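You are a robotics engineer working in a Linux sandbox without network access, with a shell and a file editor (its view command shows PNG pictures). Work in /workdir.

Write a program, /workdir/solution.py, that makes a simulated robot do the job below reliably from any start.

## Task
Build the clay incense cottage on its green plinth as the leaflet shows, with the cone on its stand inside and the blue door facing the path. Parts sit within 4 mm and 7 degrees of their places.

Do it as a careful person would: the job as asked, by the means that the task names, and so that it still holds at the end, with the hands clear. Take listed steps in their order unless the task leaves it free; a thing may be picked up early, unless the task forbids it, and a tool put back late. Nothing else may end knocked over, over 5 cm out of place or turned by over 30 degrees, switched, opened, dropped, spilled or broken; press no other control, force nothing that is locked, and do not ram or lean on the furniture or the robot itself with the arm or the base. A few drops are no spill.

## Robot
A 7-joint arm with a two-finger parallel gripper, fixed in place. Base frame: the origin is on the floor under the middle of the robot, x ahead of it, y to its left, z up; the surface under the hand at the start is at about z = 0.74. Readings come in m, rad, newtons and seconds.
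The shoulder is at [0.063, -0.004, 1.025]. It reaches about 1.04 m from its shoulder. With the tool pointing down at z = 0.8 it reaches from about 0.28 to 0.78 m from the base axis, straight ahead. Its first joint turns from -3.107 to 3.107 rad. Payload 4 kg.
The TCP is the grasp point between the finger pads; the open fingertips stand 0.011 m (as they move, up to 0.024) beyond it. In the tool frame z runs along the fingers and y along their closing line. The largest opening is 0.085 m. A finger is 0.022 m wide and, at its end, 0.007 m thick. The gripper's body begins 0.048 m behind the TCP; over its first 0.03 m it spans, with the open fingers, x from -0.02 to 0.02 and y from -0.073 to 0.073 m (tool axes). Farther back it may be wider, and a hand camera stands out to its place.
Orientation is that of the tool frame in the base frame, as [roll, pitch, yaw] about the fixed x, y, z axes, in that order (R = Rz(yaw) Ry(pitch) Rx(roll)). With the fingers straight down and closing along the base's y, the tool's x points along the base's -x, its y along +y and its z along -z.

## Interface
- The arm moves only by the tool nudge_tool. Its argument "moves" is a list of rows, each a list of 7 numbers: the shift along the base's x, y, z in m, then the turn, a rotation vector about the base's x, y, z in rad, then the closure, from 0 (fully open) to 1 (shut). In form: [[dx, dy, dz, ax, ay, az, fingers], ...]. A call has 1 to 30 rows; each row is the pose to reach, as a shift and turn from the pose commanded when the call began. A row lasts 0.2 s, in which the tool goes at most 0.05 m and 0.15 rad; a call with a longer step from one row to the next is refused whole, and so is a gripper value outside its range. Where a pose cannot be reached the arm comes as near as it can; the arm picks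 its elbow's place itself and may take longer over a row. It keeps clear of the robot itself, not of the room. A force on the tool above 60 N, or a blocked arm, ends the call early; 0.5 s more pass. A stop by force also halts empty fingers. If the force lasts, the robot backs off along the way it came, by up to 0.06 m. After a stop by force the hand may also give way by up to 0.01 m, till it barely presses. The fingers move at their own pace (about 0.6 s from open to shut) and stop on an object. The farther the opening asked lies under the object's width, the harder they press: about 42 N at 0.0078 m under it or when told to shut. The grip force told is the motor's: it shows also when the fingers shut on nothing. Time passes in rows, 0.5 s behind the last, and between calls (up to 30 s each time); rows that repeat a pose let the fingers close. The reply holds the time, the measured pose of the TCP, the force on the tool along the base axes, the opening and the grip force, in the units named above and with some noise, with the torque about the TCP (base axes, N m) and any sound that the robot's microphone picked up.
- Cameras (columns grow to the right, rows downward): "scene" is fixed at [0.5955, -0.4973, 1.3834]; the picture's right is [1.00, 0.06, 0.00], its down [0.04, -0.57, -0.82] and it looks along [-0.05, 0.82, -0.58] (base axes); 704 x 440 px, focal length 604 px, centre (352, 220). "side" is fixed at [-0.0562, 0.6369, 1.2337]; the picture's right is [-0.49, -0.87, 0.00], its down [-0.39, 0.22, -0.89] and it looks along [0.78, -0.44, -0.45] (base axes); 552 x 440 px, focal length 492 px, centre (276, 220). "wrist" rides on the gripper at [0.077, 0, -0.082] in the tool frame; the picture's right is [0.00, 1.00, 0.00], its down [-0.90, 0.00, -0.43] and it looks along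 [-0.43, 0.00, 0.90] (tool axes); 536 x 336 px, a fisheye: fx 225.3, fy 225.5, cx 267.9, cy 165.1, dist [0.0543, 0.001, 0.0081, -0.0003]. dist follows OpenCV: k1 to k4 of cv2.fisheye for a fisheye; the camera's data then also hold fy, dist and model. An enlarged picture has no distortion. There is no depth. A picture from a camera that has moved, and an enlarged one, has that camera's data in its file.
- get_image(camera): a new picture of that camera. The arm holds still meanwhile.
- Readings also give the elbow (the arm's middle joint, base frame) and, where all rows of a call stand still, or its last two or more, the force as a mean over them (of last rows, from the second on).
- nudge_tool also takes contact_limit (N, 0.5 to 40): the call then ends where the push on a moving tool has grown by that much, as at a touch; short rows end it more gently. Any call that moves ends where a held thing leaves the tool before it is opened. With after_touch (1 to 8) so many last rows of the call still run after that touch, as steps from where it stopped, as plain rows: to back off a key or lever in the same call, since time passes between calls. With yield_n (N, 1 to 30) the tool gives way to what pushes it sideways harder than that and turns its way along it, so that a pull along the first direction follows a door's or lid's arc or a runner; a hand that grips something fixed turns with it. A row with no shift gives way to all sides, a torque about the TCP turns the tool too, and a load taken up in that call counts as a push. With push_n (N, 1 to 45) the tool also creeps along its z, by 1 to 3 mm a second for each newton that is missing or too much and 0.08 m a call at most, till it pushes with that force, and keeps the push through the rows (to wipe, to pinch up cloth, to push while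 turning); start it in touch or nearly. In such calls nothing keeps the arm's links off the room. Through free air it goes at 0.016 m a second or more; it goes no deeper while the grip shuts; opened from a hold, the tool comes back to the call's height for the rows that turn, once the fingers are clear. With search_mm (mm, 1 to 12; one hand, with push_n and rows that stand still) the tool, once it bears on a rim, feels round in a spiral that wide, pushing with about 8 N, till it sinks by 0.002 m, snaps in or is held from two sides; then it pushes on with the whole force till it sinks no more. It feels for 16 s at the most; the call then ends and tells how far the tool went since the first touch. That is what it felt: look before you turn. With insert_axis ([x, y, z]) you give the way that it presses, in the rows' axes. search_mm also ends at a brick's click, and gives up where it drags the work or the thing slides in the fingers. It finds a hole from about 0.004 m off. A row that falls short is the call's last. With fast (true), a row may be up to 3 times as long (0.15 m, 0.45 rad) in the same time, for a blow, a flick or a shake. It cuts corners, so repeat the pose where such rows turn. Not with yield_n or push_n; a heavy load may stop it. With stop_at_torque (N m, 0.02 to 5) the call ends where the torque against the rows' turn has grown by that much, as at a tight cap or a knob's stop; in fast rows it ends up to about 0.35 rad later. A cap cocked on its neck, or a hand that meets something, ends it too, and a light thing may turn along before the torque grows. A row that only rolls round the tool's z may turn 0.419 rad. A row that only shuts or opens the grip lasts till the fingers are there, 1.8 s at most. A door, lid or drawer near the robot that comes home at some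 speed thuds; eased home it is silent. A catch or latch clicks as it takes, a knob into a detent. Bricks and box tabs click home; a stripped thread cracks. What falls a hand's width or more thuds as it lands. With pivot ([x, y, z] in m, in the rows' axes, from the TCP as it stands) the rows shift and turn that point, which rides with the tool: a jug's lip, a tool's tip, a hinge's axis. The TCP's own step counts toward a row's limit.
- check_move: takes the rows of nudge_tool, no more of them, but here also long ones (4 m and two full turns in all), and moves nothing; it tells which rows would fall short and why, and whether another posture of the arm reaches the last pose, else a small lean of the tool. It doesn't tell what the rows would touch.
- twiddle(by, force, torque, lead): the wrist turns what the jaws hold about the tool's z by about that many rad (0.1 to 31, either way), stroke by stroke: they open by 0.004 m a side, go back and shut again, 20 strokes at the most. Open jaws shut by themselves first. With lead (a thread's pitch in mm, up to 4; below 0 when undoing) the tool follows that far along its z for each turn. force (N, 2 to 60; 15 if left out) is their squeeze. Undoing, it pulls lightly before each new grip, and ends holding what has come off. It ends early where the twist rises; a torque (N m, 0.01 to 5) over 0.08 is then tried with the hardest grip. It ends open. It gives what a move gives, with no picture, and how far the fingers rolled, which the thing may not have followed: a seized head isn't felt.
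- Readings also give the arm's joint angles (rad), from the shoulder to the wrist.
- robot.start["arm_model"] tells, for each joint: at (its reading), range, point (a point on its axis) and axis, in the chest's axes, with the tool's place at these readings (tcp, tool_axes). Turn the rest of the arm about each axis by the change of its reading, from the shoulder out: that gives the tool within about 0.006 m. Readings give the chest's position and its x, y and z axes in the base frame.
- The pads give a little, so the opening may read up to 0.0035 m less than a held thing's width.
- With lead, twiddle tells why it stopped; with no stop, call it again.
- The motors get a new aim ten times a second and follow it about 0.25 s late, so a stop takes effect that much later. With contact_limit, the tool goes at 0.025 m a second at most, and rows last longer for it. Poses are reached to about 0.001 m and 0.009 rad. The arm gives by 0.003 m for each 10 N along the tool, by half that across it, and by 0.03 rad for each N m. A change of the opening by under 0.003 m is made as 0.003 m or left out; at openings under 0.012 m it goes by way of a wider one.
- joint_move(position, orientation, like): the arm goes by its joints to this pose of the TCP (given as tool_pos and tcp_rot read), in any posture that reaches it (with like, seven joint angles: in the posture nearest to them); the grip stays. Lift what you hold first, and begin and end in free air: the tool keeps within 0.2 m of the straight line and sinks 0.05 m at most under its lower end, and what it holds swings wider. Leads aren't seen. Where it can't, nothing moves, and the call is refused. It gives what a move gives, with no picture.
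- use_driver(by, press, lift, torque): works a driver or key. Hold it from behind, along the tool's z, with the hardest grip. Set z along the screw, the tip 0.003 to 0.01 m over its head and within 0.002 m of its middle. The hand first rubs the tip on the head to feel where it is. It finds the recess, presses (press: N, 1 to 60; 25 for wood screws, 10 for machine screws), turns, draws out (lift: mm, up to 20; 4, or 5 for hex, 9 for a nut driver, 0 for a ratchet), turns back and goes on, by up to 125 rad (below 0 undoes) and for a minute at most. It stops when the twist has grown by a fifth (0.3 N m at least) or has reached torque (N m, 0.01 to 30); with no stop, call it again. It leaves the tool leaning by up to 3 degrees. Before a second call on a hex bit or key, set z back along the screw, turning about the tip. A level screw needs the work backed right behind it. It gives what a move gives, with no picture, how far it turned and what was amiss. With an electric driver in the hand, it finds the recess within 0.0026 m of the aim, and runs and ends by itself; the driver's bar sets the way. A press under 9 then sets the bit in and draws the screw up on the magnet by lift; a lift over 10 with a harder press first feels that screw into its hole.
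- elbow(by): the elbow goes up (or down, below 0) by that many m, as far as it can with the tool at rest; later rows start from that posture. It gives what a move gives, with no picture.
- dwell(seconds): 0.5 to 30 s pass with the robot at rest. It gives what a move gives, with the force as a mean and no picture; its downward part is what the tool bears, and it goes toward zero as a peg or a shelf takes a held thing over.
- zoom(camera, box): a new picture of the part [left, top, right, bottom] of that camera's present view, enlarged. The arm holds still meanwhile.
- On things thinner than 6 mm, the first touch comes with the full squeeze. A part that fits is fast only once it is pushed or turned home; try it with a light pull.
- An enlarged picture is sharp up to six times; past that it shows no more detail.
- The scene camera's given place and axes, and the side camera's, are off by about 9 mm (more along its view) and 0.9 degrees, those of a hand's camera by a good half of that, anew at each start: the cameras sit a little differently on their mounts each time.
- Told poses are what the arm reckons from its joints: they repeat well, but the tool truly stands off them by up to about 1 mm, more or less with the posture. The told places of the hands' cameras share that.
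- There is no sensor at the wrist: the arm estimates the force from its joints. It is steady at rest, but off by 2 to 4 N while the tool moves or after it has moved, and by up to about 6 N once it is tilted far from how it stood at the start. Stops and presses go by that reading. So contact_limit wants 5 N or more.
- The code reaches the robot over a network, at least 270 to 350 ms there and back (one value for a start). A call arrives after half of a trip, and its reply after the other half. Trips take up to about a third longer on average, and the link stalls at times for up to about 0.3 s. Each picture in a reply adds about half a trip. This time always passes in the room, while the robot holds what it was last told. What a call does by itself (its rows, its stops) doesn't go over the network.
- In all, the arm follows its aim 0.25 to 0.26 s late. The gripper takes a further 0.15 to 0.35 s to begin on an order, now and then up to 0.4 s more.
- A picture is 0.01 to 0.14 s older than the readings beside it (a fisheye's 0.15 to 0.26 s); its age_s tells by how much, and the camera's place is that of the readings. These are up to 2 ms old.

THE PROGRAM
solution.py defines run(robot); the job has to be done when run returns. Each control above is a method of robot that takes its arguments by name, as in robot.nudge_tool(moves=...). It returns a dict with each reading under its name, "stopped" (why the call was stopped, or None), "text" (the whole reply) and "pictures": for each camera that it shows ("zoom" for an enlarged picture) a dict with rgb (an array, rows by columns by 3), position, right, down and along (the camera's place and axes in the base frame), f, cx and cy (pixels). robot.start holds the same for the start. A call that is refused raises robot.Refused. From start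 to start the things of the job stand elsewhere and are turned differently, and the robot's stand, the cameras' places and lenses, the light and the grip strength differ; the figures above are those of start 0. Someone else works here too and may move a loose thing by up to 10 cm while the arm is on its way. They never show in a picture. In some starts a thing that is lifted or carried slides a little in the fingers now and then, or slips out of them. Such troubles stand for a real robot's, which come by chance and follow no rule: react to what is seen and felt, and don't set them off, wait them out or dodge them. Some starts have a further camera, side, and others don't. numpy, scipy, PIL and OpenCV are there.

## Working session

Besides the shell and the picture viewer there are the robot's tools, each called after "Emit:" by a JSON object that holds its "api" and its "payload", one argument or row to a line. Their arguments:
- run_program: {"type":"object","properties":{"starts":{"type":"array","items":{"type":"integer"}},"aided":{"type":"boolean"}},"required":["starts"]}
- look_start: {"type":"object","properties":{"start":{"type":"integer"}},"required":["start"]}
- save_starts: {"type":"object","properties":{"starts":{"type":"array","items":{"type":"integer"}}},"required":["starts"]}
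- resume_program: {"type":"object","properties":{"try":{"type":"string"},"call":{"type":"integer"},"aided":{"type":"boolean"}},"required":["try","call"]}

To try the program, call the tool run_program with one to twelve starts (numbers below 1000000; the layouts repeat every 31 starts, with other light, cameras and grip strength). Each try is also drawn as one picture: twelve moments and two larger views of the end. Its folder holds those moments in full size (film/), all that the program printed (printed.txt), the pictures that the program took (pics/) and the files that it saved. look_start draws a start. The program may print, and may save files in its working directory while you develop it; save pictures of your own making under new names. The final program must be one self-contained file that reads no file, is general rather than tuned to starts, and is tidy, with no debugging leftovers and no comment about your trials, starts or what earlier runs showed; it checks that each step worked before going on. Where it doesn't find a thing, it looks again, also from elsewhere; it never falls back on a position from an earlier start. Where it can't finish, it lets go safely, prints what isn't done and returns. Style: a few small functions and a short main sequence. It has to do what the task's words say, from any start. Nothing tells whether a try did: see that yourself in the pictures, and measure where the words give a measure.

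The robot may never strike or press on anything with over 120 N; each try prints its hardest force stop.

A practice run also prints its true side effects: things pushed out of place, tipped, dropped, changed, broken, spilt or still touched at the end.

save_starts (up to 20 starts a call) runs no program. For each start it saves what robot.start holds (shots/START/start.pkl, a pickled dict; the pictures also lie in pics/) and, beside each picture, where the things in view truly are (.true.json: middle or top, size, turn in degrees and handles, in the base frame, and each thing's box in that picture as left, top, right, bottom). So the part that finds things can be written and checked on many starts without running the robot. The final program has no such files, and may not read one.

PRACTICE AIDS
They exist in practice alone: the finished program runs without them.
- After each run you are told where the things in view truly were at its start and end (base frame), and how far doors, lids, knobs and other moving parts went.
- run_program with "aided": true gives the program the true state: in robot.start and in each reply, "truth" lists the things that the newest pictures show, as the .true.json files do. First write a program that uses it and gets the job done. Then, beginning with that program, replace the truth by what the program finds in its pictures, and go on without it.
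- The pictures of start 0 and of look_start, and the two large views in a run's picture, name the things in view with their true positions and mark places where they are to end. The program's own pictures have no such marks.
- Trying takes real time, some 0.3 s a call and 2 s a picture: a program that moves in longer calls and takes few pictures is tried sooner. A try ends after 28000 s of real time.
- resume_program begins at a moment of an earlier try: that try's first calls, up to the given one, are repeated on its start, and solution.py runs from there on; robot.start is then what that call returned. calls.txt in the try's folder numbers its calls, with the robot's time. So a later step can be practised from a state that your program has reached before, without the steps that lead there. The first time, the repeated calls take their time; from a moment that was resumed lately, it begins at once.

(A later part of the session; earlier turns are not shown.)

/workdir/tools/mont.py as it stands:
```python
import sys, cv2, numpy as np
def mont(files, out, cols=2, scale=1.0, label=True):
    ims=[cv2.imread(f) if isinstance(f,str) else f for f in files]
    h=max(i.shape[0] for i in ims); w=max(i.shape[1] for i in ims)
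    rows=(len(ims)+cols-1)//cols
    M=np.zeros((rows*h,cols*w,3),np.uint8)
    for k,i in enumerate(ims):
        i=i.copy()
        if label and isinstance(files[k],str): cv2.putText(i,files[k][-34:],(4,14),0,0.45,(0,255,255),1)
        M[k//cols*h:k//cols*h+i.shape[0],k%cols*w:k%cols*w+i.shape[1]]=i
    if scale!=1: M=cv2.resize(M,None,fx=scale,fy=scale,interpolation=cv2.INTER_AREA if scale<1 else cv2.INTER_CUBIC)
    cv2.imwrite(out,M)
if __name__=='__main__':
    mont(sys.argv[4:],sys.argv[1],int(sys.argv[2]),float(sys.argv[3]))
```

View /workdir/start0/pics/000_scene.png

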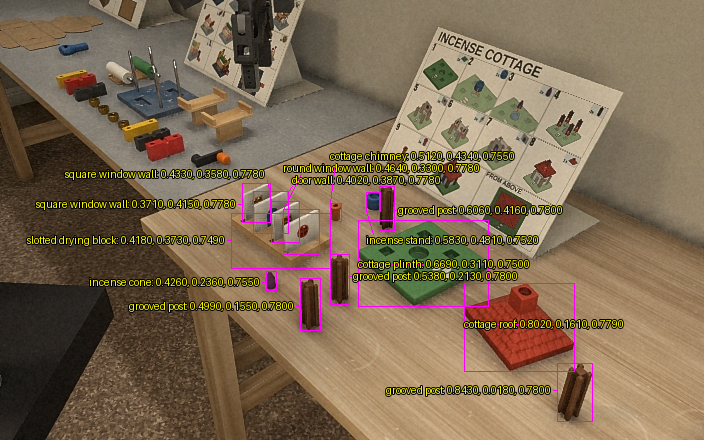

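```bash
cd /workdir && cat tools/t8.py; cat tools/show.py; cat tools/load.py; sed -n 1,140p runs/015_start0/log.txt | cut -c1-170
```

```text
import sys; sys.path.insert(0,'tools')
a=sys.argv[1:]; sys.argv=sys.argv[:1]
exec(open('tools/t7.py').read())
import collections; S=collections.defaultdict(list)
for r in a:
    L=log(r); told=np.linalg.inv(L[0]['tool'])@L[0]['told']
    for i,e in enumerate(L):
        if not e['tag'].endswith('slide_seen'): continue
        first='insert' not in e['tag']; k=K[e['held'][0]]; tool=e['told']@np.linalg.inv(told)
        c=[t for t in e['truth'] if k.name in t['name']]; t=min(c,key=lambda t:np.linalg.norm(np.array(t['centre'])-tool[:3,3])); tr=m.apply(np.linalg.inv(tool),t['centre'])
        if first: nom=e['held'][1]; n=0; tA=tr; continue
        n+=1
        if n>1: continue
        h,sc=held_place(view(e,L),k,tool,nom,m.slack(0,.3,4,pitch=1))
        S[k.name[-4:]].append(((h-nom)[0,3]*1e3,(h-nom)[2,3]*1e3,(tr-tA)[2]*1e3,sc))
for k,v in S.items():
    v=np.array(v); ok=abs(v[:,2])<1.6; print(k,len(v),'x',np.percentile(v[ok,0],[0,25,50,75,100]).round(1),'z',np.percentile(v[ok,1],[0,25,50,75,100]).round(1),'s',v[:,3].min().round(),'slid',v[~ok,:3].round(1).tolist())
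"""show.py RUN:N[:colour] ... -> tmp/m.png"""
import sys; sys.path.insert(0,'tools')
from load import *
from mont import mont
import functools
m=src()
@functools.cache
def log(run): 
    import glob; return pickle.load(open(glob.glob(f'runs/{run}/log.pkl' if '_' in run else f'runs/*_start{run}/log.pkl')[0] if '_' in run else sorted(glob.glob(f'runs/*_start{run}/log.pkl'))[-1],'rb'))
def view(e,L=None):
    e['rgb']=cv2.imdecode(e['jpg'],1); z=L[-1] if L else e
    return m.View(picture(e),eye(z['mount'],z['wood']),e['target'],e['radius'])
if __name__=='__main__':
    ims=[]; W=400 if len(sys.argv)>3 else 600
    for spec in sys.argv[1:]:
        r,n,*c=spec.split(':'); L=log(r); e=L[int(n)]; v=view(e,L); im=e['rgb'][...,::-1].copy()
        if c and c[0]!='-': im=cv2.cvtColor(np.uint8(np.clip(v.score(c[0])*127+128,0,255)),cv2.COLOR_GRAY2BGR)
        for f in e['fits'] if c!=['-'] else []:
            pts,_=m.outline(v,m.Shape(f['colour'],*f['pieces']),f['end'])
            for p in v.project(m.apply(f['end'],pts)): cv2.circle(im,tuple(np.int32(p.round()).tolist()),1,(0,255,255),-1)
        k=W/max(im.shape[:2]); im=cv2.resize(im,None,fx=k,fy=k,interpolation=cv2.INTER_AREA)
        cv2.putText(im,spec+' '+e['tag'][-22:]+' '+' '.join('%.2f'%f['share'] for f in e['fits']),(4,14),0,.45,(255,255,0),1); ims.append(im)
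    mont(ims,'tmp/m.png',min(4,len(ims)),1)
import pickle,sys,numpy as np,cv2,types,time
np.set_printoptions(precision=3,suppress=True,linewidth=200)
ALL=('a_geom','b_shapes','c_see','d_arm','e_eye','f_plan','g_build')
def src(*names):
    m=types.ModuleType('m'); sys.modules['m']=m
    exec(compile(''.join(open(f'/workdir/src/{n}.py').read() for n in names or ALL),'all.py','exec'),m.__dict__); return m
def picture(e):
    t=e['told']; return dict(rgb=e['rgb'],position=t[:3,3],right=t[:3,0],down=t[:3,1],along=t[:3,2],f=e['f'],cx=e['centre'][0]+.5,cy=e['centre'][1]+.5)
def eye(mount=np.eye(4),wood=(.16,-.25,4.9)): return types.SimpleNamespace(mount=mount,wood=np.array(wood))
  98.5 stock: table 0.7400 mount [ 0.004 -0.002  0.006] wood [ 0.146 -0.243  4.806] leaflet [0.789 0.558] 0.72
  98.5       plinth [0.667 0.311 0.749] y37 q1.13 err [-2. -0. -1.] y38.0 t0
  98.5       roof [0.801 0.163 0.779] y115 q0.98 err [-1.  2. -0.] y-64.0 t0
  98.5       square window wall [0.373 0.413 0.778] y50 q0.97 err [ 2. -2. -0.] y48.0 t0
  98.5       stand [0.583 0.482 0.753] y0 q0.88 err [0. 1. 1.] y-56.0 t0
  98.5       post [0.536 0.213 0.78 ] y55 q0.86 err [-2.  0. -0.] y139.0 t0
  98.5       door wall [0.404 0.385 0.778] y50 q0.82 err [ 2. -2. -0.] y48.0 t0
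  98.5       post [0.499 0.155 0.78 ] y42 q0.81 err [-0. -0. -0.] y-56.0 t0
  98.5       post [0.841 0.018 0.78 ] y21 q0.75 err [-2. -0. -0.] y-61.0 t0
  98.5       square window wall [0.469 0.337 0.778] y50 q0.74 err [ 36. -21.  -0.] y48.0 t0
  98.5       square window wall [0.433 0.358 0.778] y50 q0.74 err [-0. -0. -0.] y48.0 t0
  98.5       post [0.606 0.415 0.78 ] y21 q0.73 err [ 0. -1. -0.] y-159.0 t0
  98.5       cone [0.424 0.235 0.755] y0 q0.72 err [-2. -1.  0.] y-88.0 t0
  98.5       chimney [0.512 0.434 0.755] y0 q0.71 err [ 0.  0. -0.] y-65.0 t0
  98.5       drying block [0.417 0.371 0.749] y137 q0.61 err [-1. -2.  0.] y-42.0 t0
  98.5 == stand call 57
 121.2    #20 loose_parts/inspect stand [0.583 0.481 0.753] y21 q0.99 err [-0. -0.  1.] y-56.0 t0 d [-0.2  0.   0. ]
 121.2    #20 loose_parts/inspect FAILED stand q0.32 d 
 121.2  inspect stand [0.583 0.481 0.753] y0 q0.93 err [ 0. -0.  1.] y-56.0 t0 -> True
 121.2  plan tilt 0.00 twists 0.4 -0.1 drop 0.0
 127.3    #21 pick_up stand [0.583 0.481 0.753] y20 q0.99 err [ 0. -0.  1.] y-56.0 t0 d [ 0.1 -0.1  0. ]
 132.7    #22 pick_up stand [0.584 0.48  0.753] y21 q0.94 err [ 1. -1.  1.] y-56.0 t0 d [ 0.5 -0.2  0. ]
 137.1    #23 slide -0.1 q0.90 open 31.7 [ 0.7  0.6 -0.5] 1
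 142.0    #24 seat_shift hole [0.662 0.318 0.756] y42 q0.99 d [0.  0.1 0. ]
 146.0    #25 slide -0.1 q0.91 open 31.7 [ 0.4 -0.1 -0.3] 0
 149.5    peck 6 [-0.1  0.1 -0.1] True [1. 1. 1.]
 154.2    #26  stand [0.662 0.318 0.759] y34 q0.99 err [ 0. -1.  1.] y-97.0 t0 d [0.1 0.1 0. ]
 154.2 == cone call 85
 163.6    #28 loose_parts/inspect cone [0.425 0.236 0.755] y-42 q0.98 err [-1. -0.  0.] y-88.0 t0 d [ 0.1 -0.   0. ]
 163.6  inspect cone [0.426 0.235 0.755] y0 q0.74 err [ 0. -1.  0.] y-88.0 t0 -> True
 163.6  plan tilt 0.10 twists 0.0 -0.1 drop 0.0
 169.3    #29 pick_up cone [0.425 0.236 0.755] y-41 q0.99 err [-1. -0.  0.] y-88.0 t0 d [-0.  0.  0.]
 173.3    #30 pick_up cone [0.426 0.235 0.755] y-40 q0.99 err [-0. -1.  0.] y-88.0 t0 d [ 0.4 -1.   0. ]
 177.2    #31 slide -2.9 q0.89 open 15.2 [-0.3 -0.5 -0.8] 0
 181.7    #32 seat_shift stand [0.662 0.319 0.759] y42 q0.99 err [-0. -0.  1.] y-97.0 t0 d [-0.   0.6  0. ]
 185.9    #33 slide -5.6 q0.87 open 15.2 [ 0.  -0.4 -1. ] 0
 189.5    peck 6 [ 0.6  0.  -3.1] True [-1.  2. -0.]
 194.6    #34  cone [0.662 0.318 0.78 ] y40 q0.99 err [-0.  0.  0.] y-98.0 t0 d [-0.2 -0.6  0. ]
 194.6 == post call 112
 202.5    #36 loose_parts/inspect post [0.499 0.154 0.78 ] y35 q0.95 err [ 0. -1. -0.] y-56.0 t0 d [0.1 0.2 0. ]
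 202.5  inspect post [0.499 0.154 0.78 ] y35 q0.82 err [-0. -1. -0.] y-56.0 t0 -> True
 202.5  plan tilt 0.00 twists 0.3 0.3 drop 0.0
 206.3    #37 pick_up post [0.499 0.155 0.78 ] y35 q0.98 err [ 0. -0. -0.] y-56.0 t0 d [0.1 0.2 0. ]
 211.1    #38 pick_up post [0.5   0.154 0.78 ] y35 q0.96 err [ 1. -1. -0.] y-56.0 t0 d [ 0.3 -0.8  0. ]
 214.9    #39 slide -0.7 q0.82 open 20.1 [-0.5  0.2 -0.3] 0
 219.1    #40 seat_shift hole [0.65  0.266 0.756] y39 q0.99 d [-0.4  0.8  0. ]
 222.9    #41 slide -2.6 q0.82 open 20.1 [ 0.2  0.7 -0.4] 0
 226.7    peck 6 [ 0.7 -0.  -0.2] True [ 1. -0.  0.]
 231.3    #42  post [0.651 0.266 0.786] y40 q0.83 err [-0. -0. -0.] y-51.0 t0 d [ 0.7 -0.2  0. ]
 231.3 == post call 140
 239.8    #44 loose_parts/inspect post [0.538 0.213 0.78 ] y50 q0.94 err [-0.  0. -0.] y139.0 t0 d [0.2 0.1 0. ]
 239.8  inspect post [0.538 0.214 0.78 ] y48 q0.78 err [-0.  1. -0.] y139.0 t0 -> True
 239.8  plan tilt 0.00 twists 0.5 0.2 drop 0.0
 243.7    #45 pick_up post [0.538 0.213 0.78 ] y50 q0.96 err [-0.  0. -0.] y139.0 t0 d [ 0.  -0.2  0. ]
 247.2    #46 pick_up post [0.538 0.213 0.78 ] y51 q0.96 err [ 0. -0. -0.] y139.0 t0 d [ 0.5 -0.4  0. ]
 251.2    #47 slide -0.6 q0.79 open 20.1 [-0.4  0.5 -0.3] 0
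 255.1    #48 seat_shift hole [0.608 0.319 0.756] y38 q0.96 d [0. 1. 0.]
 259.0    #49 slide -2.0 q0.85 open 20.1 [ 0.3 -0.3 -0.9] 1
 265.1    peck 6 [ 0.   0.2 -0.3] True [2. 1. 1.]
 269.5    #50  post [0.608 0.319 0.786] y39 q0.84 err [ 0. -1. -0.] y128.0 t0 d [0.3 0.1 0. ]
 269.5 == post call 169
 278.0    #52 loose_parts/inspect post [0.843 0.018 0.78 ] y30 q0.98 err [-0.  0. -0.] y-61.0 t0 d [ 0.  -0.1  0. ]
 278.0  inspect post [0.842 0.019 0.78 ] y28 q0.79 err [-1.  1. -0.] y-61.0 t0 -> True
 278.0  plan tilt 0.30 twists 0.6 0.3 drop 0.0
 282.1    #53 pick_up post [0.843 0.018 0.78 ] y30 q0.97 err [-0.  0. -0.] y-61.0 t0 d [0.2 0.1 0. ]
 288.2    #54 pick_up post [0.843 0.018 0.78 ] y30 q0.94 err [ 0. -0. -0.] y-61.0 t0 d [ 0.4 -0.3  0. ]
 292.0    #55 slide -1.4 q0.83 open 20.1 [-0.1  0.7 -0.3] 0
 297.4    #56 seat_shift hole [0.716 0.318 0.756] y40 q0.96 d [ 0.  -0.1  0. ]
 301.4    #57 slide -7.1 q0.78 open 20.1 [-0.3  0.1  3.6] 1
 305.3    peck 6 [-0.2 -0.5 -1.6] True [2. 0. 0.]
 309.9    #58  post [0.716 0.318 0.786] y40 q0.85 err [-0.  0. -0.] y-51.0 t0 d [-0.2  0.1  0. ]
 309.9 == post call 198
 318.2    #60 loose_parts/inspect post [0.606 0.416 0.78 ] y21 q0.94 err [-0.  0. -0.] y-159.0 t0 d [0.1 0.1 0. ]
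 318.2  inspect post [0.606 0.416 0.78 ] y21 q0.79 err [ 0.  0. -0.] y-159.0 t0 -> True
 318.2  plan tilt 0.10 twists -0.3 0.1 drop 0.0
 321.9    #61 pick_up post [0.606 0.416 0.78 ] y21 q0.96 err [ 0. -0. -0.] y-159.0 t0 d [ 0.3 -0.2  0. ]
 325.3    #62 pick_up post [0.606 0.415 0.78 ] y21 q0.97 err [ 0. -1. -0.] y-159.0 t0 d [ 0.2 -0.7  0. ]
 329.2    #63 slide -1.4 q0.92 open 20.1 [-0.1  0.3 -0.3] 0
 333.5    #64 seat_shift hole [0.674 0.371 0.756] y39 q0.96 d [0.4 0.5 0. ]
 337.4    #65 slide -2.8 q0.86 open 20.1 [ 0.5  0.3 -0.1] 0
 343.5    peck 6 [-0.   0.2 -0.2] True [1. 1. 0.]
 347.9    #66  post [0.674 0.371 0.786] y39 q0.85 err [ 0.  0. -0.] y-142.0 t0 d [ 0.6 -0.3  0. ]
 347.9 == round window wall call 227
 358.2    #68 loose_parts/inspect round window wall [0.465 0.33  0.778] y49 q0.98 err [ 1. -0. -0.] y48.0 t0 d [0.2 1.2 0. ]
 363.0  inspect square window wall [0.47  0.335 0.778] y50 q0.73 err [ 37. -23.  -0.] y48.0 t0 -> True
 363.0  plan tilt 0.00 twists 0.2 0.1 drop 0.0
 366.9    #70 pick_up round window wall [0.465 0.33  0.778] y48 q0.98 err [ 1. -0. -0.] y48.0 t0 d [-0.3  0.2  0. ]
 373.0    #71 pick_up round window wall [0.465 0.33  0.778] y48 q0.94 err [ 1. -0. -0.] y48.0 t0 d [ 0.2 -0.3  0. ]
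 376.9    #72 slide 1.5 q0.62 open 5.9 [ 0.2  0.1 -0.3] 0
 381.0    #73 seat_shift post [0.608 0.32  0.786] y39 q0.90 err [ 0. -0. -0.] y128.0 t0 d [0.5 1.2 0. ]
 384.4    #74 seat_shift post [0.674 0.371 0.786] y39 q0.90 err [ 0.  0. -0.] y-142.0 t0 d [0.8 0.5 0. ]
 387.8    #75 slide 2.1 q0.71 open 5.9 [-0.5  0.2 -0.5] 0
 396.2    peck 6 [-0.1  0.   0.2] True [1. 1. 1.]
 400.6    #76  round window wall [0.641 0.345 0.791] y39 q0.92 err [-0. -1. -0.] y39.0 t0 d [-0.6 -0.6  0. ]
 400.6 == square window wall call 264
 410.3    #78 loose_parts/inspect square window wall [0.372 0.415 0.778] y48 q0.97 err [ 1. -0. -0.] y48.0 t0 d [-0.   0.9  0. ]
 414.7  inspect square window wall [0.371 0.414 0.778] y50 q0.74 err [ 0. -1. -0.] y48.0 t0 -> True
 414.7  plan tilt 0.00 twists -0.1 -1.4 drop 0.0
 418.2    #80 pick_up square window wall [0.372 0.415 0.778] y48 q0.99 err [ 1. -0. -0.] y48.0 t0 d [ 0.1 -0.3  0. ]
 421.9    #81 pick_up square window wall [0.372 0.414 0.778] y48 q0.93 err [ 1. -1. -0.] y48.0 t0 d [ 0.4 -0.4 -0. ]
 425.8    #82 slide 7.2 q0.64 open 5.9 [ 0.3 -0.1 -0.3] 0
 432.5    #83 seat_shift post [0.651 0.266 0.786] y40 q0.86 err [-0. -0. -0.] y-51.0 t0 d [0.3 0.5 0. ]
 435.8    #84 seat_shift post [0.608 0.32  0.786] y39 q0.88 err [ 0. -0. -0.] y128.0 t0 d [0.4 1.3 0. ]
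 439.5    #85 slide -0.7 q0.77 open 5.9 [-0.5 -0.1  0.2] 0
 445.6    peck 6 [ 0.3  0.4 -7.8] True [ 2. -1.  1.]
 450.0    #86  square window wall [0.63  0.294 0.791] y128 q0.77 err [-0.  0. -0.] y-52.0 t0 d [0.  1.6 0. ]
 450.0 == square window wall call 297
 460.9    #88 loose_parts/inspect square window wall [0.433 0.358 0.778] y48 q0.94 err [ 0.  0. -0.] y48.0 t0 d [-0.3  0.8  0. ]
 465.3  inspect square window wall [0.434 0.358 0.778] y50 q0.75 err [ 1.  0. -0.] y48.0 t0 -> True
 465.3  plan tilt 0.10 twists 0.1 1.7 drop 0.0
 468.8    #90 pick_up square window wall [0.434 0.358 0.778] y48 q0.97 err [ 1.  0. -0.] y48.0 t0 d [ 0.1 -0.2  0. ]
 472.9    #91 pick_up square window wall [0.434 0.358 0.778] y48 q0.93 err [ 1. -0. -0.] y48.0 t0 d [ 0.9 -0.3  0. ]
 476.8    #92 slide 2.4 q0.62 open 5.9 [ 0.1  0.6 -0.4] 0
 483.3    #93 seat_shift post [0.715 0.318 0.786] y39 q0.73 err [-1. -0. -0.] y-51.0 t0 d [-0.6 -0.4  0. ]
 486.6    #94 seat_shift post [0.674 0.371 0.786] y39 q0.76 err [-0.  0. -0.] y-141.0 t0 d [0.5 0.1 0. ]
 490.1    #95 slide -0.5 q0.81 open 5.9 [-0.2  0.7 -0.4] 3
 499.7    peck 6 [ 0.4  1.3 -3. ] True [0. 2. 1.]
 504.3    #96  square window wall [0.696 0.345 0.791] y129 q0.73 err [ 0. -1. -0.] y129.0 t0 d [1.7 0.6 0. ]
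 504.3 == door wall call 333
 514.2    #98 loose_parts/inspect door wall [0.403 0.387 0.778] y48 q0.99 err [ 1. -0. -0.] y48.0 t0 d [0.1 0.5 0. ]
 518.2  inspect round window wall [0.403 0.387 0.778] y50 q0.76 err [-238.   41.  -13.] y39.0 t0 -> True
 518.2  plan tilt 0.00 twists 0.0 0.2 drop 0.0
 521.7    #100 pick_up door wall [0.403 0.386 0.778] y49 q0.97 err [ 1. -1. -0.] y48.0 t0 d [-0.2 -0.4  0. ]
 525.4    #101 pick_up door wall [0.403 0.386 0.778] y48 q0.85 err [ 1. -1. -0.] y48.0 t0 d [0.6 0.1 0. ]
 529.2    #102 slide 0.7 q0.67 open 5.9 [ 0.1  0.3 -0.3] 0
 534.1    #103 seat_shift post [0.651 0.266 0.786] y39 q0.86 err [-0.  0. -0.] y-52.0 t0 d [-0.1  1.1  0. ]
 537.6    #104 seat_shift post [0.716 0.319 0.786] y39 q0.88 err [-1. -0. -0.] y-52.0 t0 d [0.4 0.7 0. ]
 541.0    #105 slide -0.0 q0.68 open 5.9 [-0.3  0.1 -0.4] 0
 547.0    peck 6 [-0.3 -0.8 -0.2] True [-1.  0.  2.]
 551.5    #106  door wall [0.683 0.291 0.791] y39 q0.93 err [-1. -1. -0.] y39.0 t0 d [-0.2 -1.4  0. ]
 551.5 == roof call 366
 559.6    #108 loose_parts/inspect roof [0.802 0.162 0.779] y116 q0.99 err [-0.  1. -0.] y-64.0 t0 d [-0.  -0.1  0. ]
 559.6  inspect roof [0.801 0.161 0.779] y115 q0.97 err [-1.  0. -0.] y-64.0 t0 -> True
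 559.6  plan tilt 0.20 twists 0.3 -1.5 drop 0.0
 563.6    #109 pick_up roof [0.801 0.162 0.779] y116 q0.99 err [-1.  1. -0.] y-64.0 t0 d [-0.2  0.2  0. ]
 567.5    #110 pick_up roof [0.802 0.161 0.779] y116 q0.82 err [-0. -0. -0.] y-64.0 t0 d [ 0.4 -1.2  0. ]
 571.8    #111 slide -0.6 q0.86 open 28.1 [-0.2 -0.1 -0.3] 0
 578.2    #112 seat_shift post [0.651 0.266 0.786] y39 q0.86 err [ 0. -0. -0.] y-52.0 t0 d [0.6 0.5 0. ]
 581.8    #113 seat_shift post [0.675 0.371 0.786] y40 q0.73 err [ 1. -1. -0.] y-141.0 t0 d [1.1 0.2 0. ]
 585.7    #114 slide -1.1 q0.84 open 28.1 [-0.7 -1.  -0.3] 0
```

```bash
cd /workdir && cat tools/t7.py; python tools/t8.py 0 1 2 3 4 5 6 7 8 9 2>&1 | tail -12; grep -n -B12 -A14 '!!' runs/015_start2/log.txt | cut -c1-170 | head -70
```

```text
import sys; sys.path.insert(0,'tools')
from show import *
K={k.name:k for k in m.LOOSE}; MM=.001
def held_place(v,k,tool,nom,fr):
    pads=tool@m.pose((0,0,.014))
    tries=[m.fit(v,k.shape,m.lifted(tool@nom,s*MM),fr,(3,1.5,.8),pads)[0] for s in (0,5,-5,-10,-15,-20)]
    sc=[(m.find_edges(v,k.shape,p,.6*MM)[2][:,1]**2).sum() for p in tries]
    return np.linalg.inv(tool)@tries[int(np.argmax(sc))],max(sc)
for r in sys.argv[1:]:
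    L=log(r); told=np.linalg.inv(L[0]['tool'])@L[0]['told']; o=[]; t0=time.time()
    for i,e in enumerate(L):
        if not e['tag'].endswith('slide_seen'): continue
        first='insert' not in e['tag']; k=K[e['held'][0]]; tool=e['told']@np.linalg.inv(told)
        if first: nom=e['held'][1]; n=0
        n+=1
        if n>4: continue
        h,sc=held_place(view(e,L),k,tool,nom,m.slack(0,.3,4,pitch=1))
        c=[t for t in e['truth'] if k.name in t['name']]; t=min(c,key=lambda t:np.linalg.norm(np.array(t['centre'])-tool[:3,3]))
        tr=m.apply(np.linalg.inv(tool),t['centre'])
        if first: A=h; tA=tr; o.append('\n %s A%.1f,%.1f s%d:'%(k.name[:5],(h-nom)[0,3]*1e3,(h-nom)[2,3]*1e3,sc) if len(o)%6==0 else '| %s A%.1f,%.1f s%d:'%(k.name[:5],(h-nom)[0,3]*1e3,(h-nom)[2,3]*1e3,sc)); continue
        o.append('x%.1f z%.1f(%.0f t%s) s%d'%((h-A)[0,3]*1e3,(h-A)[2,3]*1e3,(tr-tA)[2]*1e3,t['tilt'],sc))
    print(r,'%.0fs'%(time.time()-t0),' '.join(o))
tand 10 x [-3.4 -1.3 -0.9 -0.7  1.1] z [-0.5 -0.4 -0.1  0.2  3.4] s 60.0 slid []
cone 10 x [-1.5 -1.4 -1.2 -1.1  0.6] z [-2.2 -1.3 -0.2  0.6  1.8] s 26.0 slid []
post 41 x [-3.  -1.7 -1.4 -1.1 -0.5] z [-2.5 -0.7 -0.4  0.4  1.5] s 19.0 slid [[-2.8, 1.4, 4.1], [-0.9, 4.2, 3.0], [-4.5, 15.2, 16.0]]
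wall 38 x [-1.1 -0.5 -0.2  0.1  2.3] z [-7.7 -0.5  0.2  0.5  0.9] s 6.0 slid [[1.4, 6.3, 7.0], [-0.5, 4.0, 4.0]]
roof 8 x [-1.7 -0.8 -0.6 -0.1  1.9] z [-0.2  0.6  0.8  1.   1.1] s 42.0 slid [[-0.3, 7.8, 3.9]]
mney 8 x [-0.8 -0.2 -0.2 -0.   0.3] z [-2.3 -0.9 -0.4 -0.1  0.6] s 48.0 slid []
108- 492.6    peck 6 [-0.7 -0.8 72.8] True [ 1. -0.  2.]
109- 493.9    #87 slide 24.4 q0.30 open 6.1 [-7.8  0.3 19.5] 33
110- 502.3    peck 6 [-0.4  0.6 72.7] True [-2. -1. -0.]
111- 503.6    #88 slide 0.0 q0.21 open 6.1 [-8.   0.5 46.1] 73
112- 510.1    peck 6 [-1.  -0.5 69.8] True [-1.  3.  1.]
113- 511.3    #89 slide 0.0 q0.22 open 6.1 [-8.2  0.5 55.6] 73
114- 518.8    peck 6 [-0.9  0.4 73.2] True [-2.  1. -1.]
115- 520.1    #90 slide -0.0 q0.21 open 6.1 [-8.7  0.6 65.7] 73
116- 523.9    peck 6 [-1.2  0.2 79.6] True [-2. -0.  1.]
117- 525.2    #91 slide 0.0 q0.14 open 6.1 [-8.2  0.  75.5] 74
118- 529.1    peck 6 [ 0.2  0.9 87. ] True [-5. -2.  2.]
119- 530.5    #92 slide -0.0 q0.13 open 6.1 [-8.6  0.7 85. ] 74
120: 538.4    !! 335 stopped in row 4: the force on the tool passed its limit at 61 N (the readings are from after the stop); the commanded pose is now the measured one N
121- 538.4    peck 6 [ 1.3 -1.7 65.3] False [-5. -2.  5.]
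122- 538.4 PRINT square window wall: stopped in row 4: the force on the tool passed its limit at 61 N (the readings are from after the stop); the commanded pose is now th
123- 538.4 == square window wall call 335
124- 549.8    #94 loose_parts/inspect square window wall [0.341 0.361 0.779] y45 q0.96 err [1. 1. 1.] y45.0 t0 d [0.4 0.5 0. ]
125- 554.5  inspect square window wall [0.341 0.361 0.779] y43 q0.79 err [1. 1. 1.] y45.0 t0 -> True
126- 554.5  plan tilt 0.00 twists -0.1 -1.3 drop 0.0
127: 557.8    !! 345 None None [0.279 0.309 0.864] 0.0198 [-1. -0. -1.]
128- 558.9    #96 pick_up square window wall [0.342 0.361 0.779] y45 q0.98 err [2. 1. 1.] y45.0 t0 d [0.1 0.4 0. ]
129- 564.5    #97 pick_up square window wall [0.342 0.361 0.779] y45 q0.73 err [2. 1. 1.] y45.0 t0 d [ 0.1 -0.5  0. ]
130- 568.6    #98 slide -3.5 q0.43 open 6.1 [-2.1 -0.5  0.6] 0
131- 575.1    #99 seat_shift FAILED post q0.15 d 
132- 581.8    #100 slide 0.4 q0.57 open 6.1 [-1.7 -0.4  0.2] 0
133- 585.8    peck 6 [ 0.1 -0.3  4. ] True [-0.  1.  1.]
134- 587.3    peck 10 [ 0.  -0.3  4. ] True [-1.  0.  1.]
135- 596.7    #102 find_plinth plinth [0.544 0.361 0.749] y50 q0.63 err [-1. -0. -1.] y50.0 t0 d [-1.4  1.2  0. ]
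136- 596.7 PRINT square window wall: it did not go into its seat
137- 596.7 == square window wall call 370
138- 606.1    #104 loose_parts/inspect square window wall [0.341 0.361 0.779] y45 q0.97 err [1. 1. 1.] y45.0 t0 d [0.4 0.5 0. ]
139- 610.8  inspect square window wall [0.341 0.361 0.779] y43 q0.75 err [1. 1. 1.] y45.0 t0 -> True
140- 610.8  plan tilt 0.00 twists -0.1 -1.3 drop 0.0
141- 614.6    #106 pick_up square window wall [0.341 0.361 0.779] y45 q0.97 err [1. 1. 1.] y45.0 t0 d [-0.1 -0.1  0. ]
```

```bash
cd /workdir && ls runs/015_start2 runs/015_start2/film | head -40; cat runs/015_start2/printed.txt | head -20; ls shots | head -40; cat tools/moved.py
```

```text
runs/015_start2:
calls.txt
film
film.png
log.pkl
log.txt
pics
printed.txt
solution.py

runs/015_start2/film:
00_0s.png
01_28s.png
02_65s.png
03_103s.png
04_139s.png
05_177s.png
06_248s.png
07_309s.png
08_384s.png
09_475s.png
10_652s.png
11_766s.png
538 square window wall: stopped in row 4: the force on the tool passed its limit at 61 N (the readings are from after the stop); the commanded pose is now the measured one
597 square window wall: it did not go into its seat
651 square window wall: it did not go into its seat
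706 square window wall: it did not go into its seat
765 square window wall: it did not go into its seat
765 Stopped, as square window wall failed 5 times. Not built in: square window wall, square window wall, door wall, roof, chimney
pecks [1, 1, 1, 1, 1, 1, 1, 8, 2, 2, 2, 2] pics 133 real 1285 zoom 254 move 955 cpu 59
0
1
10
11
12
13
14
15
16
17
18
19
2
3
31
32
33
34
35
36
37
38
39
4
40
41
42
43
44
45
46
47
48
49
5
50
6
7
8
9
import sys; sys.path.insert(0,'tools')
from show import log,np
for r in sys.argv[1:]:
    L=log(r); seen={}; o=[]
    for i,e in enumerate(L):
        for t in e['truth'] or []:
            c=np.array(t['centre']); n=t['name']
            if not any(k in n for k in('cottage','post','wall','incense','drying')): continue
            if np.linalg.norm(c-e['tool'][:3,3])<.07 and e['held']: continue
            old=seen.setdefault(n,[])
            if not any(np.linalg.norm(c-p)<.004 for p in old):
                pl=seen.get('cottage plinth'); built=pl and np.linalg.norm(c[:2]-pl[-1][:2])<.075 and n!='cottage plinth' and t.get('tilt',0)<10
                if len(old)>=(4 if 'post' in n else 2 if 'square' in n else 1) and not built: o.append(f"#{i} {n} {c} t{t.get('tilt')}")
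                old.append(c)
    print(r,o[:5])
```

```bash
cd /workdir && for r in runs/014_start5 runs/014_start6 runs/015_start{0,1,3,7,8,9}; do awk '/==/{printf "| %s ", substr($3,1,4)} /peck/{gsub(/\[|\]/," "); printf "%s(%s,%s) ", $6, $4,$5}' $r/log.txt; echo; done; ls runs; grep -n -i "wall" runs/011*/printed.txt | head -20
```

```text
| stan -0.3(-0.2,-0.2) | cone -0.1(0.4,0.7) | post -2.8(0.4,-0.1) | post -0.(-0.4,-0.1) | post -0.(0.4,0.1) | post 0.3(-0.2,-0.2) | roun 3.2(-0.3,-0.7) 3.2(0.3,-0.3) | squa 0.2(-0.2,-0.8) | squa 66.5(0.6,-0.1) -0.6(-0.8,-0.3) | door 3.1(0.1,0.) 3.1(0.3,-0.1) | roof 0.1(1.3,-0.3) | chim 7.4(1.4,0.4) 6.9(-1.,0.2) -0.4(0.8,-0.2) 
| stan 0.2(0.3,-0.4) | cone -0.4(1.1,0.2) | post -0.1(-0.4,0.1) | post -0.(0.7,0.4) | post -2.1(0.1,-0.) | post 0.1(-0.1,0.1) | roun 0.2(-0.4,-0.6) | squa | squa 0.2(-0.1,-0.3) | squa 0.(0.2,0.6) | door 0.2(-0.,0.4) | roof -0.(0.7,0.6) | chim 0.1(-0.4,0.6) 
| stan -0.1(-0.1,0.1) | cone -3.1(0.6,0.) | post -0.2(0.7,-0.) | post -0.3(0.,0.2) | post -1.6(-0.2,-0.5) | post -0.2(-0.,0.2) | roun 0.2(-0.1,0.) | squa -7.8(0.3,0.4) | squa -3.(0.4,1.3) | door -0.2(-0.3,-0.8) | roof 0.4(0.8,0.1) | chim -0.1(-0.3,-0.4) 
| stan -0.6(0.1,1.2) | cone -0.5(0.4,0.1) | post -0.1(0.,0.1) | post -0.(0.2,0.7) | post 0.3(0.3,0.1) | post -0.1(0.4,0.2) | roun 3.7(-0.2,-0.2) 3.5(0.1,-0.1) | squa 2.8(0.2,-0.1) | squa 3.5(-0.1,0.1) 3.5(0.1,0.1) | door -0.(-0.,0.1) | roof 0.1(0.5,-0.3) | chim -0.3(0.3,-0.2) 
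| stan -2.8(-0.8,-0.1) | cone -0.6(1.,-0.) | post -2.2(0.2,0.2) | post -2.3(0.1,0.5) | post -3.4(-0.1,-0.6) | post 0.(0.2,0.) | roun -2.4(-0.6,0.7) | squa -0.2(-0.3,-0.2) | squa -0.2(0.2,0.1) | door -0.3(-0.5,0.4) | roof 0.2(0.,-0.2) | chim 0.1(0.4,0.3) 
| stan -0.2(-0.2,0.2) | cone -0.1(-0.4,-0.1) | post -0.2(0.2,-0.6) | post -0.2(-0.3,-0.) | post -0.(-0.3,0.2) | post 0.2(0.3,-0.4) | roun 0.2(0.1,-0.4) | squa 3.2(0.,-0.1) 3.3(-0.1,-0.1) | squa 0.1(0.2,0.) | door 0.2(-0.1,-0.8) | roof -0.1(-1.,-0.6) | chim 7.6(-0.2,-0.4) 7.6(-0.7,-0.1) 7.4(0.9,0.2) -0.1(1.,-0.4) 
| stan 0.(0.1,0.2) | cone -0.8(1.1,0.2) | post 0.1(0.3,0.6) | post -3.5(0.2,0.1) | post -0.6(-0.2,0.6) | post -0.5(-0.1,0.4) | roun -0.4(-0.9,0.7) | squa 13.9(-0.2,-1.1) 13.7(0.6,0.) | squa 3.(0.,-0.) 3.(0.8,1.3) | door 0.1(-0.,0.) | roof 0.5(0.8,-0.4) | chim -1.(0.4,0.2) 
| stan 0.2(0.4,-0.1) | cone -0.1(0.2,-0.) | post -0.(-0.1,-0.4) | post -0.1(0.,-0.1) | post 0.(-0.,-0.6) | post -0.1(0.2,0.) | roun -0.(-0.4,-0.2) | squa -2.7(-0.2,0.4) | squa -2.(0.6,-0.6) | door -0.1(0.2,-0.4) | roof 0.2(-0.2,0.2) | chim -0.1(0.5,0.2) 
002_start0
004_start0
005_start0
006_start0
007_start0
008_start0
009_start0
010_start0
011_start0
012_start1
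012_start2
012_start3
012_start4
012_start5
012_start6
013_start10
013_start11
013_start12
013_start13
013_start5
013_start7
013_start8
013_start9
014_start5
014_start6
015_start0
015_start1
015_start2
015_start3
015_start4
015_start7
015_start8
015_start9
67:== round wall lean 0.0 twists 0.1531075401795694 0.14095014806980277
78:== square wall lean 0.0 twists -0.08965287761075036 -1.3679665507917504
89:== square wall lean 0.0 twists 0.0731503151921844 -1.3913973270867774
100:== door wall lean 0.0 twists -0.009016981460368001 0.23893527856644203
```

```bash
cd /workdir && sed -n 96,125p runs/011_start0/printed.txt | cut -c1-200; ls runs/011_start0/film; grep -n -B3 -A3 "13.9\]" runs/015_start8/log.txt | cut -c1-160
```

```text
post [ 42.8693  32.9643 -12.    ] 0.4791666666666667
None
  peck (0, 0) [ 0.2 -0.1 71.2] [1.1 0.2 1. ] stopped in row 17: the force on the tool changed by as much as was asked; the commanded pose now lies on the row's line, as far al
placed [ 0.9231  0.455  -2.1697] 0.29083787890900875 0.9607843137254902
== door wall lean 0.0 twists -0.009016981460368001 0.23893527856644203
found [ 0.5432 -0.9862  0.    ] 0.986013986013986
None
grip 0.0059 [-0.5432 -0.2138 -0.4   ]
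None
None
post [-41.6252 -34.0689 -12.    ] 0.3
post [ 42.061  -34.2348 -12.    ] 0.49295774647887325
None
  peck (0, 0) [-0.4 -0.2 70.3] [-0.1 -0.2  1.1] stopped in row 17: the force on the tool changed by as much as was asked; the commanded pose now lies on the row's line, as far al
placed [ 0.306  -0.6867 -0.6188] 0.6284726664729854 0.9847328244274809
== roof lean 0.2 twists 0.2621780842522652 -1.4743267904642265
found [-0.8674 -0.2084  0.    ] 0.9727891156462585
None
grip 0.0281 [-0.0232 -0.8136 -0.1169]
None
None
post [-41.6138 -34.0566 -12.    ] 0.4
post [-41.0612  33.8882 -12.    ] 0.0
post [ 42.0199 -33.9553 -12.    ] 0.38571428571428573
post [ 43.4101  33.8145 -12.    ] 0.01639344262295082
None
  peck (0, 0) [ 0.2 -0.1 10.5] [1.  0.3 1.3] stopped in row 6: the force on the tool changed by as much as was asked; the commanded pose now lies on the row's line, as far alo
placed [1.1241 0.1353 0.5752] 0.40402679189186114 0.986013986013986
== chimney lean 0.0 twists -0.06672759044013521 -0.06391502781155012
found [ 0.7024 -0.424   0.    ] 0.990990990990991
00_0s.png
01_26s.png
02_49s.png
03_73s.png
04_97s.png
05_121s.png
06_161s.png
07_201s.png
08_251s.png
09_310s.png
10_383s.png
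11_452s.png
102- 451.8    #83 seat_shift post [0.536 0.41  0.783] y-47 q0.90 err [-2. -1. -3.] y-137.0 t0 d [0.3 0.6 0. ]
103- 455.2    #84 seat_shift post [0.585 0.455 0.783] y-47 q0.87 err [-2. -1. -3.] y-47.0 t0 d [-0.3 -0.4  0. ]
104- 458.8    #85 slide 0.2 q0.60 open 5.9 [ 1.   0.1 -3.1] 0
105: 468.5    peck 6 [-0.2 -1.1 13.9] True [-1.  1.  1.]
106- 470.0    peck 10 [ 0.6  0.  13.7] True [-1.  0.  1.]
107- 474.9    #86  square window wall [0.561 0.432 0.788] y43 q0.90 err [-2. -1. -3.] y42.0 t0 d [ 0.  -0.8  0. ]
108- 474.9 == square window wall call 303
```

```bash
cd /workdir && for r in runs/014_start5 runs/015_start{1,7,8}; do awk '/==/{n=$3; s=""} /slide/{s=s" "$4} /peck/{if(n~/squa|round|door/){gsub(/\[|\]/," "); printf "%s:%s -> %s | ", n, s, $6}}' $r/log.txt; echo; done; grep -n -i -E "slip|grip 0.00[0-2]" runs/0{08,09,10,11,12,13}*/printed.txt runs/014*/log.txt | head; grep -n "squa" runs/014_start6/log.txt | cut -c1-170 | head -20
```

```text
round: -3.1 0.1 -> 3.2 | round: -3.1 0.1 -> 3.2 | square: 0.3 -0.3 -> 0.2 | square: 1.1 -6.3 -> 66.5 | square: 1.1 -6.3 1.1 -> -0.6 | door: -2.9 0.3 -> 3.1 | door: -2.9 0.3 -> 3.1 | 
round: -2.2 1.4 -> 3.7 | round: -2.2 1.4 -> 3.5 | square: -2.9 -0.2 -> 2.8 | square: -3.1 0.5 -> 3.5 | square: -3.1 0.5 -> 3.5 | door: 0.9 2.4 -> -0. | 
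round: -0.2 -0.3 -> 0.2 | square: -3.6 -0.5 -> 3.2 | square: -3.6 -0.5 -> 3.3 | square: 0.4 -0.6 -> 0.1 | door: -2.8 -1.0 -> 0.2 | 
round: -1.5 0.3 -> -0.4 | square: -8.0 0.2 -> 13.9 | square: -8.0 0.2 -> 13.7 | square: -3.0 0.6 -> 3. | square: -3.0 0.6 -> 3. | door: -0.1 -4.6 -> 0.1 | 
4: 108.4       square window wall [0.273 0.403 0.777] y58 q0.96 err [ 0. -1. -1.] y58.0 t0
6: 108.4       square window wall [0.344 0.357 0.777] y58 q0.87 err [-0. -3. -1.] y58.0 t0
94: 432.0 == square window wall call 267
95: 443.8    #78 loose_parts/inspect square window wall [0.274 0.403 0.777] y58 q0.98 err [ 1. -1. -1.] y58.0 t0 d [-0.2 -0.4  0. ]
96: 448.4  inspect square window wall [0.273 0.403 0.777] y58 q0.77 err [-0. -1. -1.] y58.0 t0 -> True
98: 452.1    #80 pick_up square window wall [0.273 0.403 0.777] y58 q0.98 err [ 0. -1. -1.] y58.0 t0 d [-0.2 -0.   0. ]
99: 457.5    #81 pick_up FAILED square window wall q0.42 d 
100: 457.5 PRINT square window wall: it has been moved
101: 457.5 == square window wall call 283
102: 466.6    #83 loose_parts/inspect square window wall [0.344 0.358 0.777] y58 q0.98 err [ 0. -1. -1.] y58.0 t0 d [ 0. -0.  0.]
103: 471.3  inspect square window wall [0.345 0.358 0.777] y58 q0.77 err [ 1. -1. -1.] y58.0 t0 -> True
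105: 475.0    #85 pick_up square window wall [0.344 0.358 0.777] y58 q0.99 err [ 0. -1. -1.] y58.0 t0 d [-0.  0.  0.]
106: 479.0    #86 pick_up square window wall [0.345 0.359 0.777] y58 q0.63 err [ 1. -0. -1.] y58.0 t0 d [0.6 0.5 0. ]
112: 505.3    #91  square window wall [0.56  0.264 0.79 ] y46 q0.88 err [ 0. -2. -1.] y45.0 t0 d [ 0.  -1.3  0. ]
113: 505.3 == square window wall call 316
114: 515.0    #93 loose_parts/inspect square window wall [0.273 0.403 0.777] y59 q0.98 err [ 0. -1. -1.] y58.0 t0 d [-0.2 -0.7  0. ]
115: 519.5  inspect square window wall [0.273 0.403 0.777] y58 q0.77 err [ 0. -1. -1.] y58.0 t0 -> True
117: 523.2    #95 pick_up square window wall [0.273 0.403 0.777] y58 q0.98 err [ 0. -1. -1.] y58.0 t0 d [-0.   0.2  0. ]
118: 527.3    #96 pick_up square window wall [0.274 0.403 0.777] y58 q0.56 err [ 1. -1. -1.] y58.0 t0 d [0.3 0.  0. ]
124: 557.4    #101  square window wall [0.62  0.206 0.79 ] y46 q0.92 err [-1. -1. -1.] y45.0 t0 d [ 0.5 -0.   0. ]
```

```bash
cd /workdir && grep -r -h -i -o -E "stopped in row [0-9]+: [a-z ]{10,70}" runs/*/printed.txt runs/*/log.txt runs/*/calls.txt | sed -E 's/row [0-9]+/row N/' | sort | uniq -c; grep -l -i -E "left the|leaves|slip" runs/*/printed.txt runs/*/calls.txt; head -5 runs/015_start2/calls.txt | cut -c1-200; grep -n -i -E "slip|left" runs/0{09,10,11}*/printed.txt | cut -c1-300 | head
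```

```text
      3 stopped in row N: the force o
     36 stopped in row N: the force on
     24 stopped in row N: the force on the tool changed by as much as was asked
      3 stopped in row N: the force on the tool passed its limit at 
      1 stopped in row N: the held thing left the tool
runs/011_start0/printed.txt
1 4.8 s nudge_tool
2 5.8 s nudge_tool
3 6.2 s zoom
4 9.3 s nudge_tool
5 10.4 s nudge_tool
runs/011_start0/printed.txt:72:stopped in row 5: the held thing left the tool; the commanded pose is now the measured one
```

```bash
cd /workdir && sed -n 66,80p runs/011_start0/printed.txt | cut -c1-200; sed -n 1,200p runs/011_start0/calls.txt | awk '$2>195 && $2<260' | tr '\n' ';' | cut -c1-600
```

```text
placed [ 0.1526  0.0329 -0.3066] 0.656598323661546 0.8383233532934131
== round wall lean 0.0 twists 0.1531075401795694 0.14095014806980277
found [ 0.8292 -0.4714  0.    ] 0.993103448275862
None
grip 0.0059 [-0.6292 -0.2286 -0.1   ]
None
stopped in row 5: the held thing left the tool; the commanded pose is now the measured one
post [-41.6227  34.3755 -12.    ] 0.43859649122807015
post [ 43.9413  33.5887 -12.    ] 0.5842696629213483
None
  peck (0, 0) [-0.2 -0.1 70.8] [-0.1  0.4 -8.5] None
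placed [ 0. -0.  0.] -7.799093204386417e-15 0.0
== square wall lean 0.0 twists -0.08965287761075036 -1.3679665507917504
found [ 0.8383 -0.6706  0.    ] 0.9911504424778761
None
147 195.5 s nudge_tool;148 195.8 s zoom;149 197.3 s nudge_tool;150 198.9 s nudge_tool;151 201.2 s nudge_tool;152 202.9 s nudge_tool;153 203.2 s zoom;154 205.8 s nudge_tool;155 206.8 s nudge_tool;156 207.1 s zoom;157 208.7 s nudge_tool;158 209.9 s nudge_tool;159 211.9 s nudge_tool;160 213.8 s nudge_tool;161 214.8 s nudge_tool;162 215.1 s zoom;163 216.7 s nudge_tool;164 219.3 s nudge_tool;165 220.3 s nudge_tool;166 220.6 s zoom;167 222.9 s nudge_tool;168 223.9 s nudge_tool;169 224.2 s zoom;170 225.8 s nudge_tool;171 227.7 s nudge_tool;172 228.7 s nudge_tool;173 229.0 s zoom;174 230.6 s nudge_too
```

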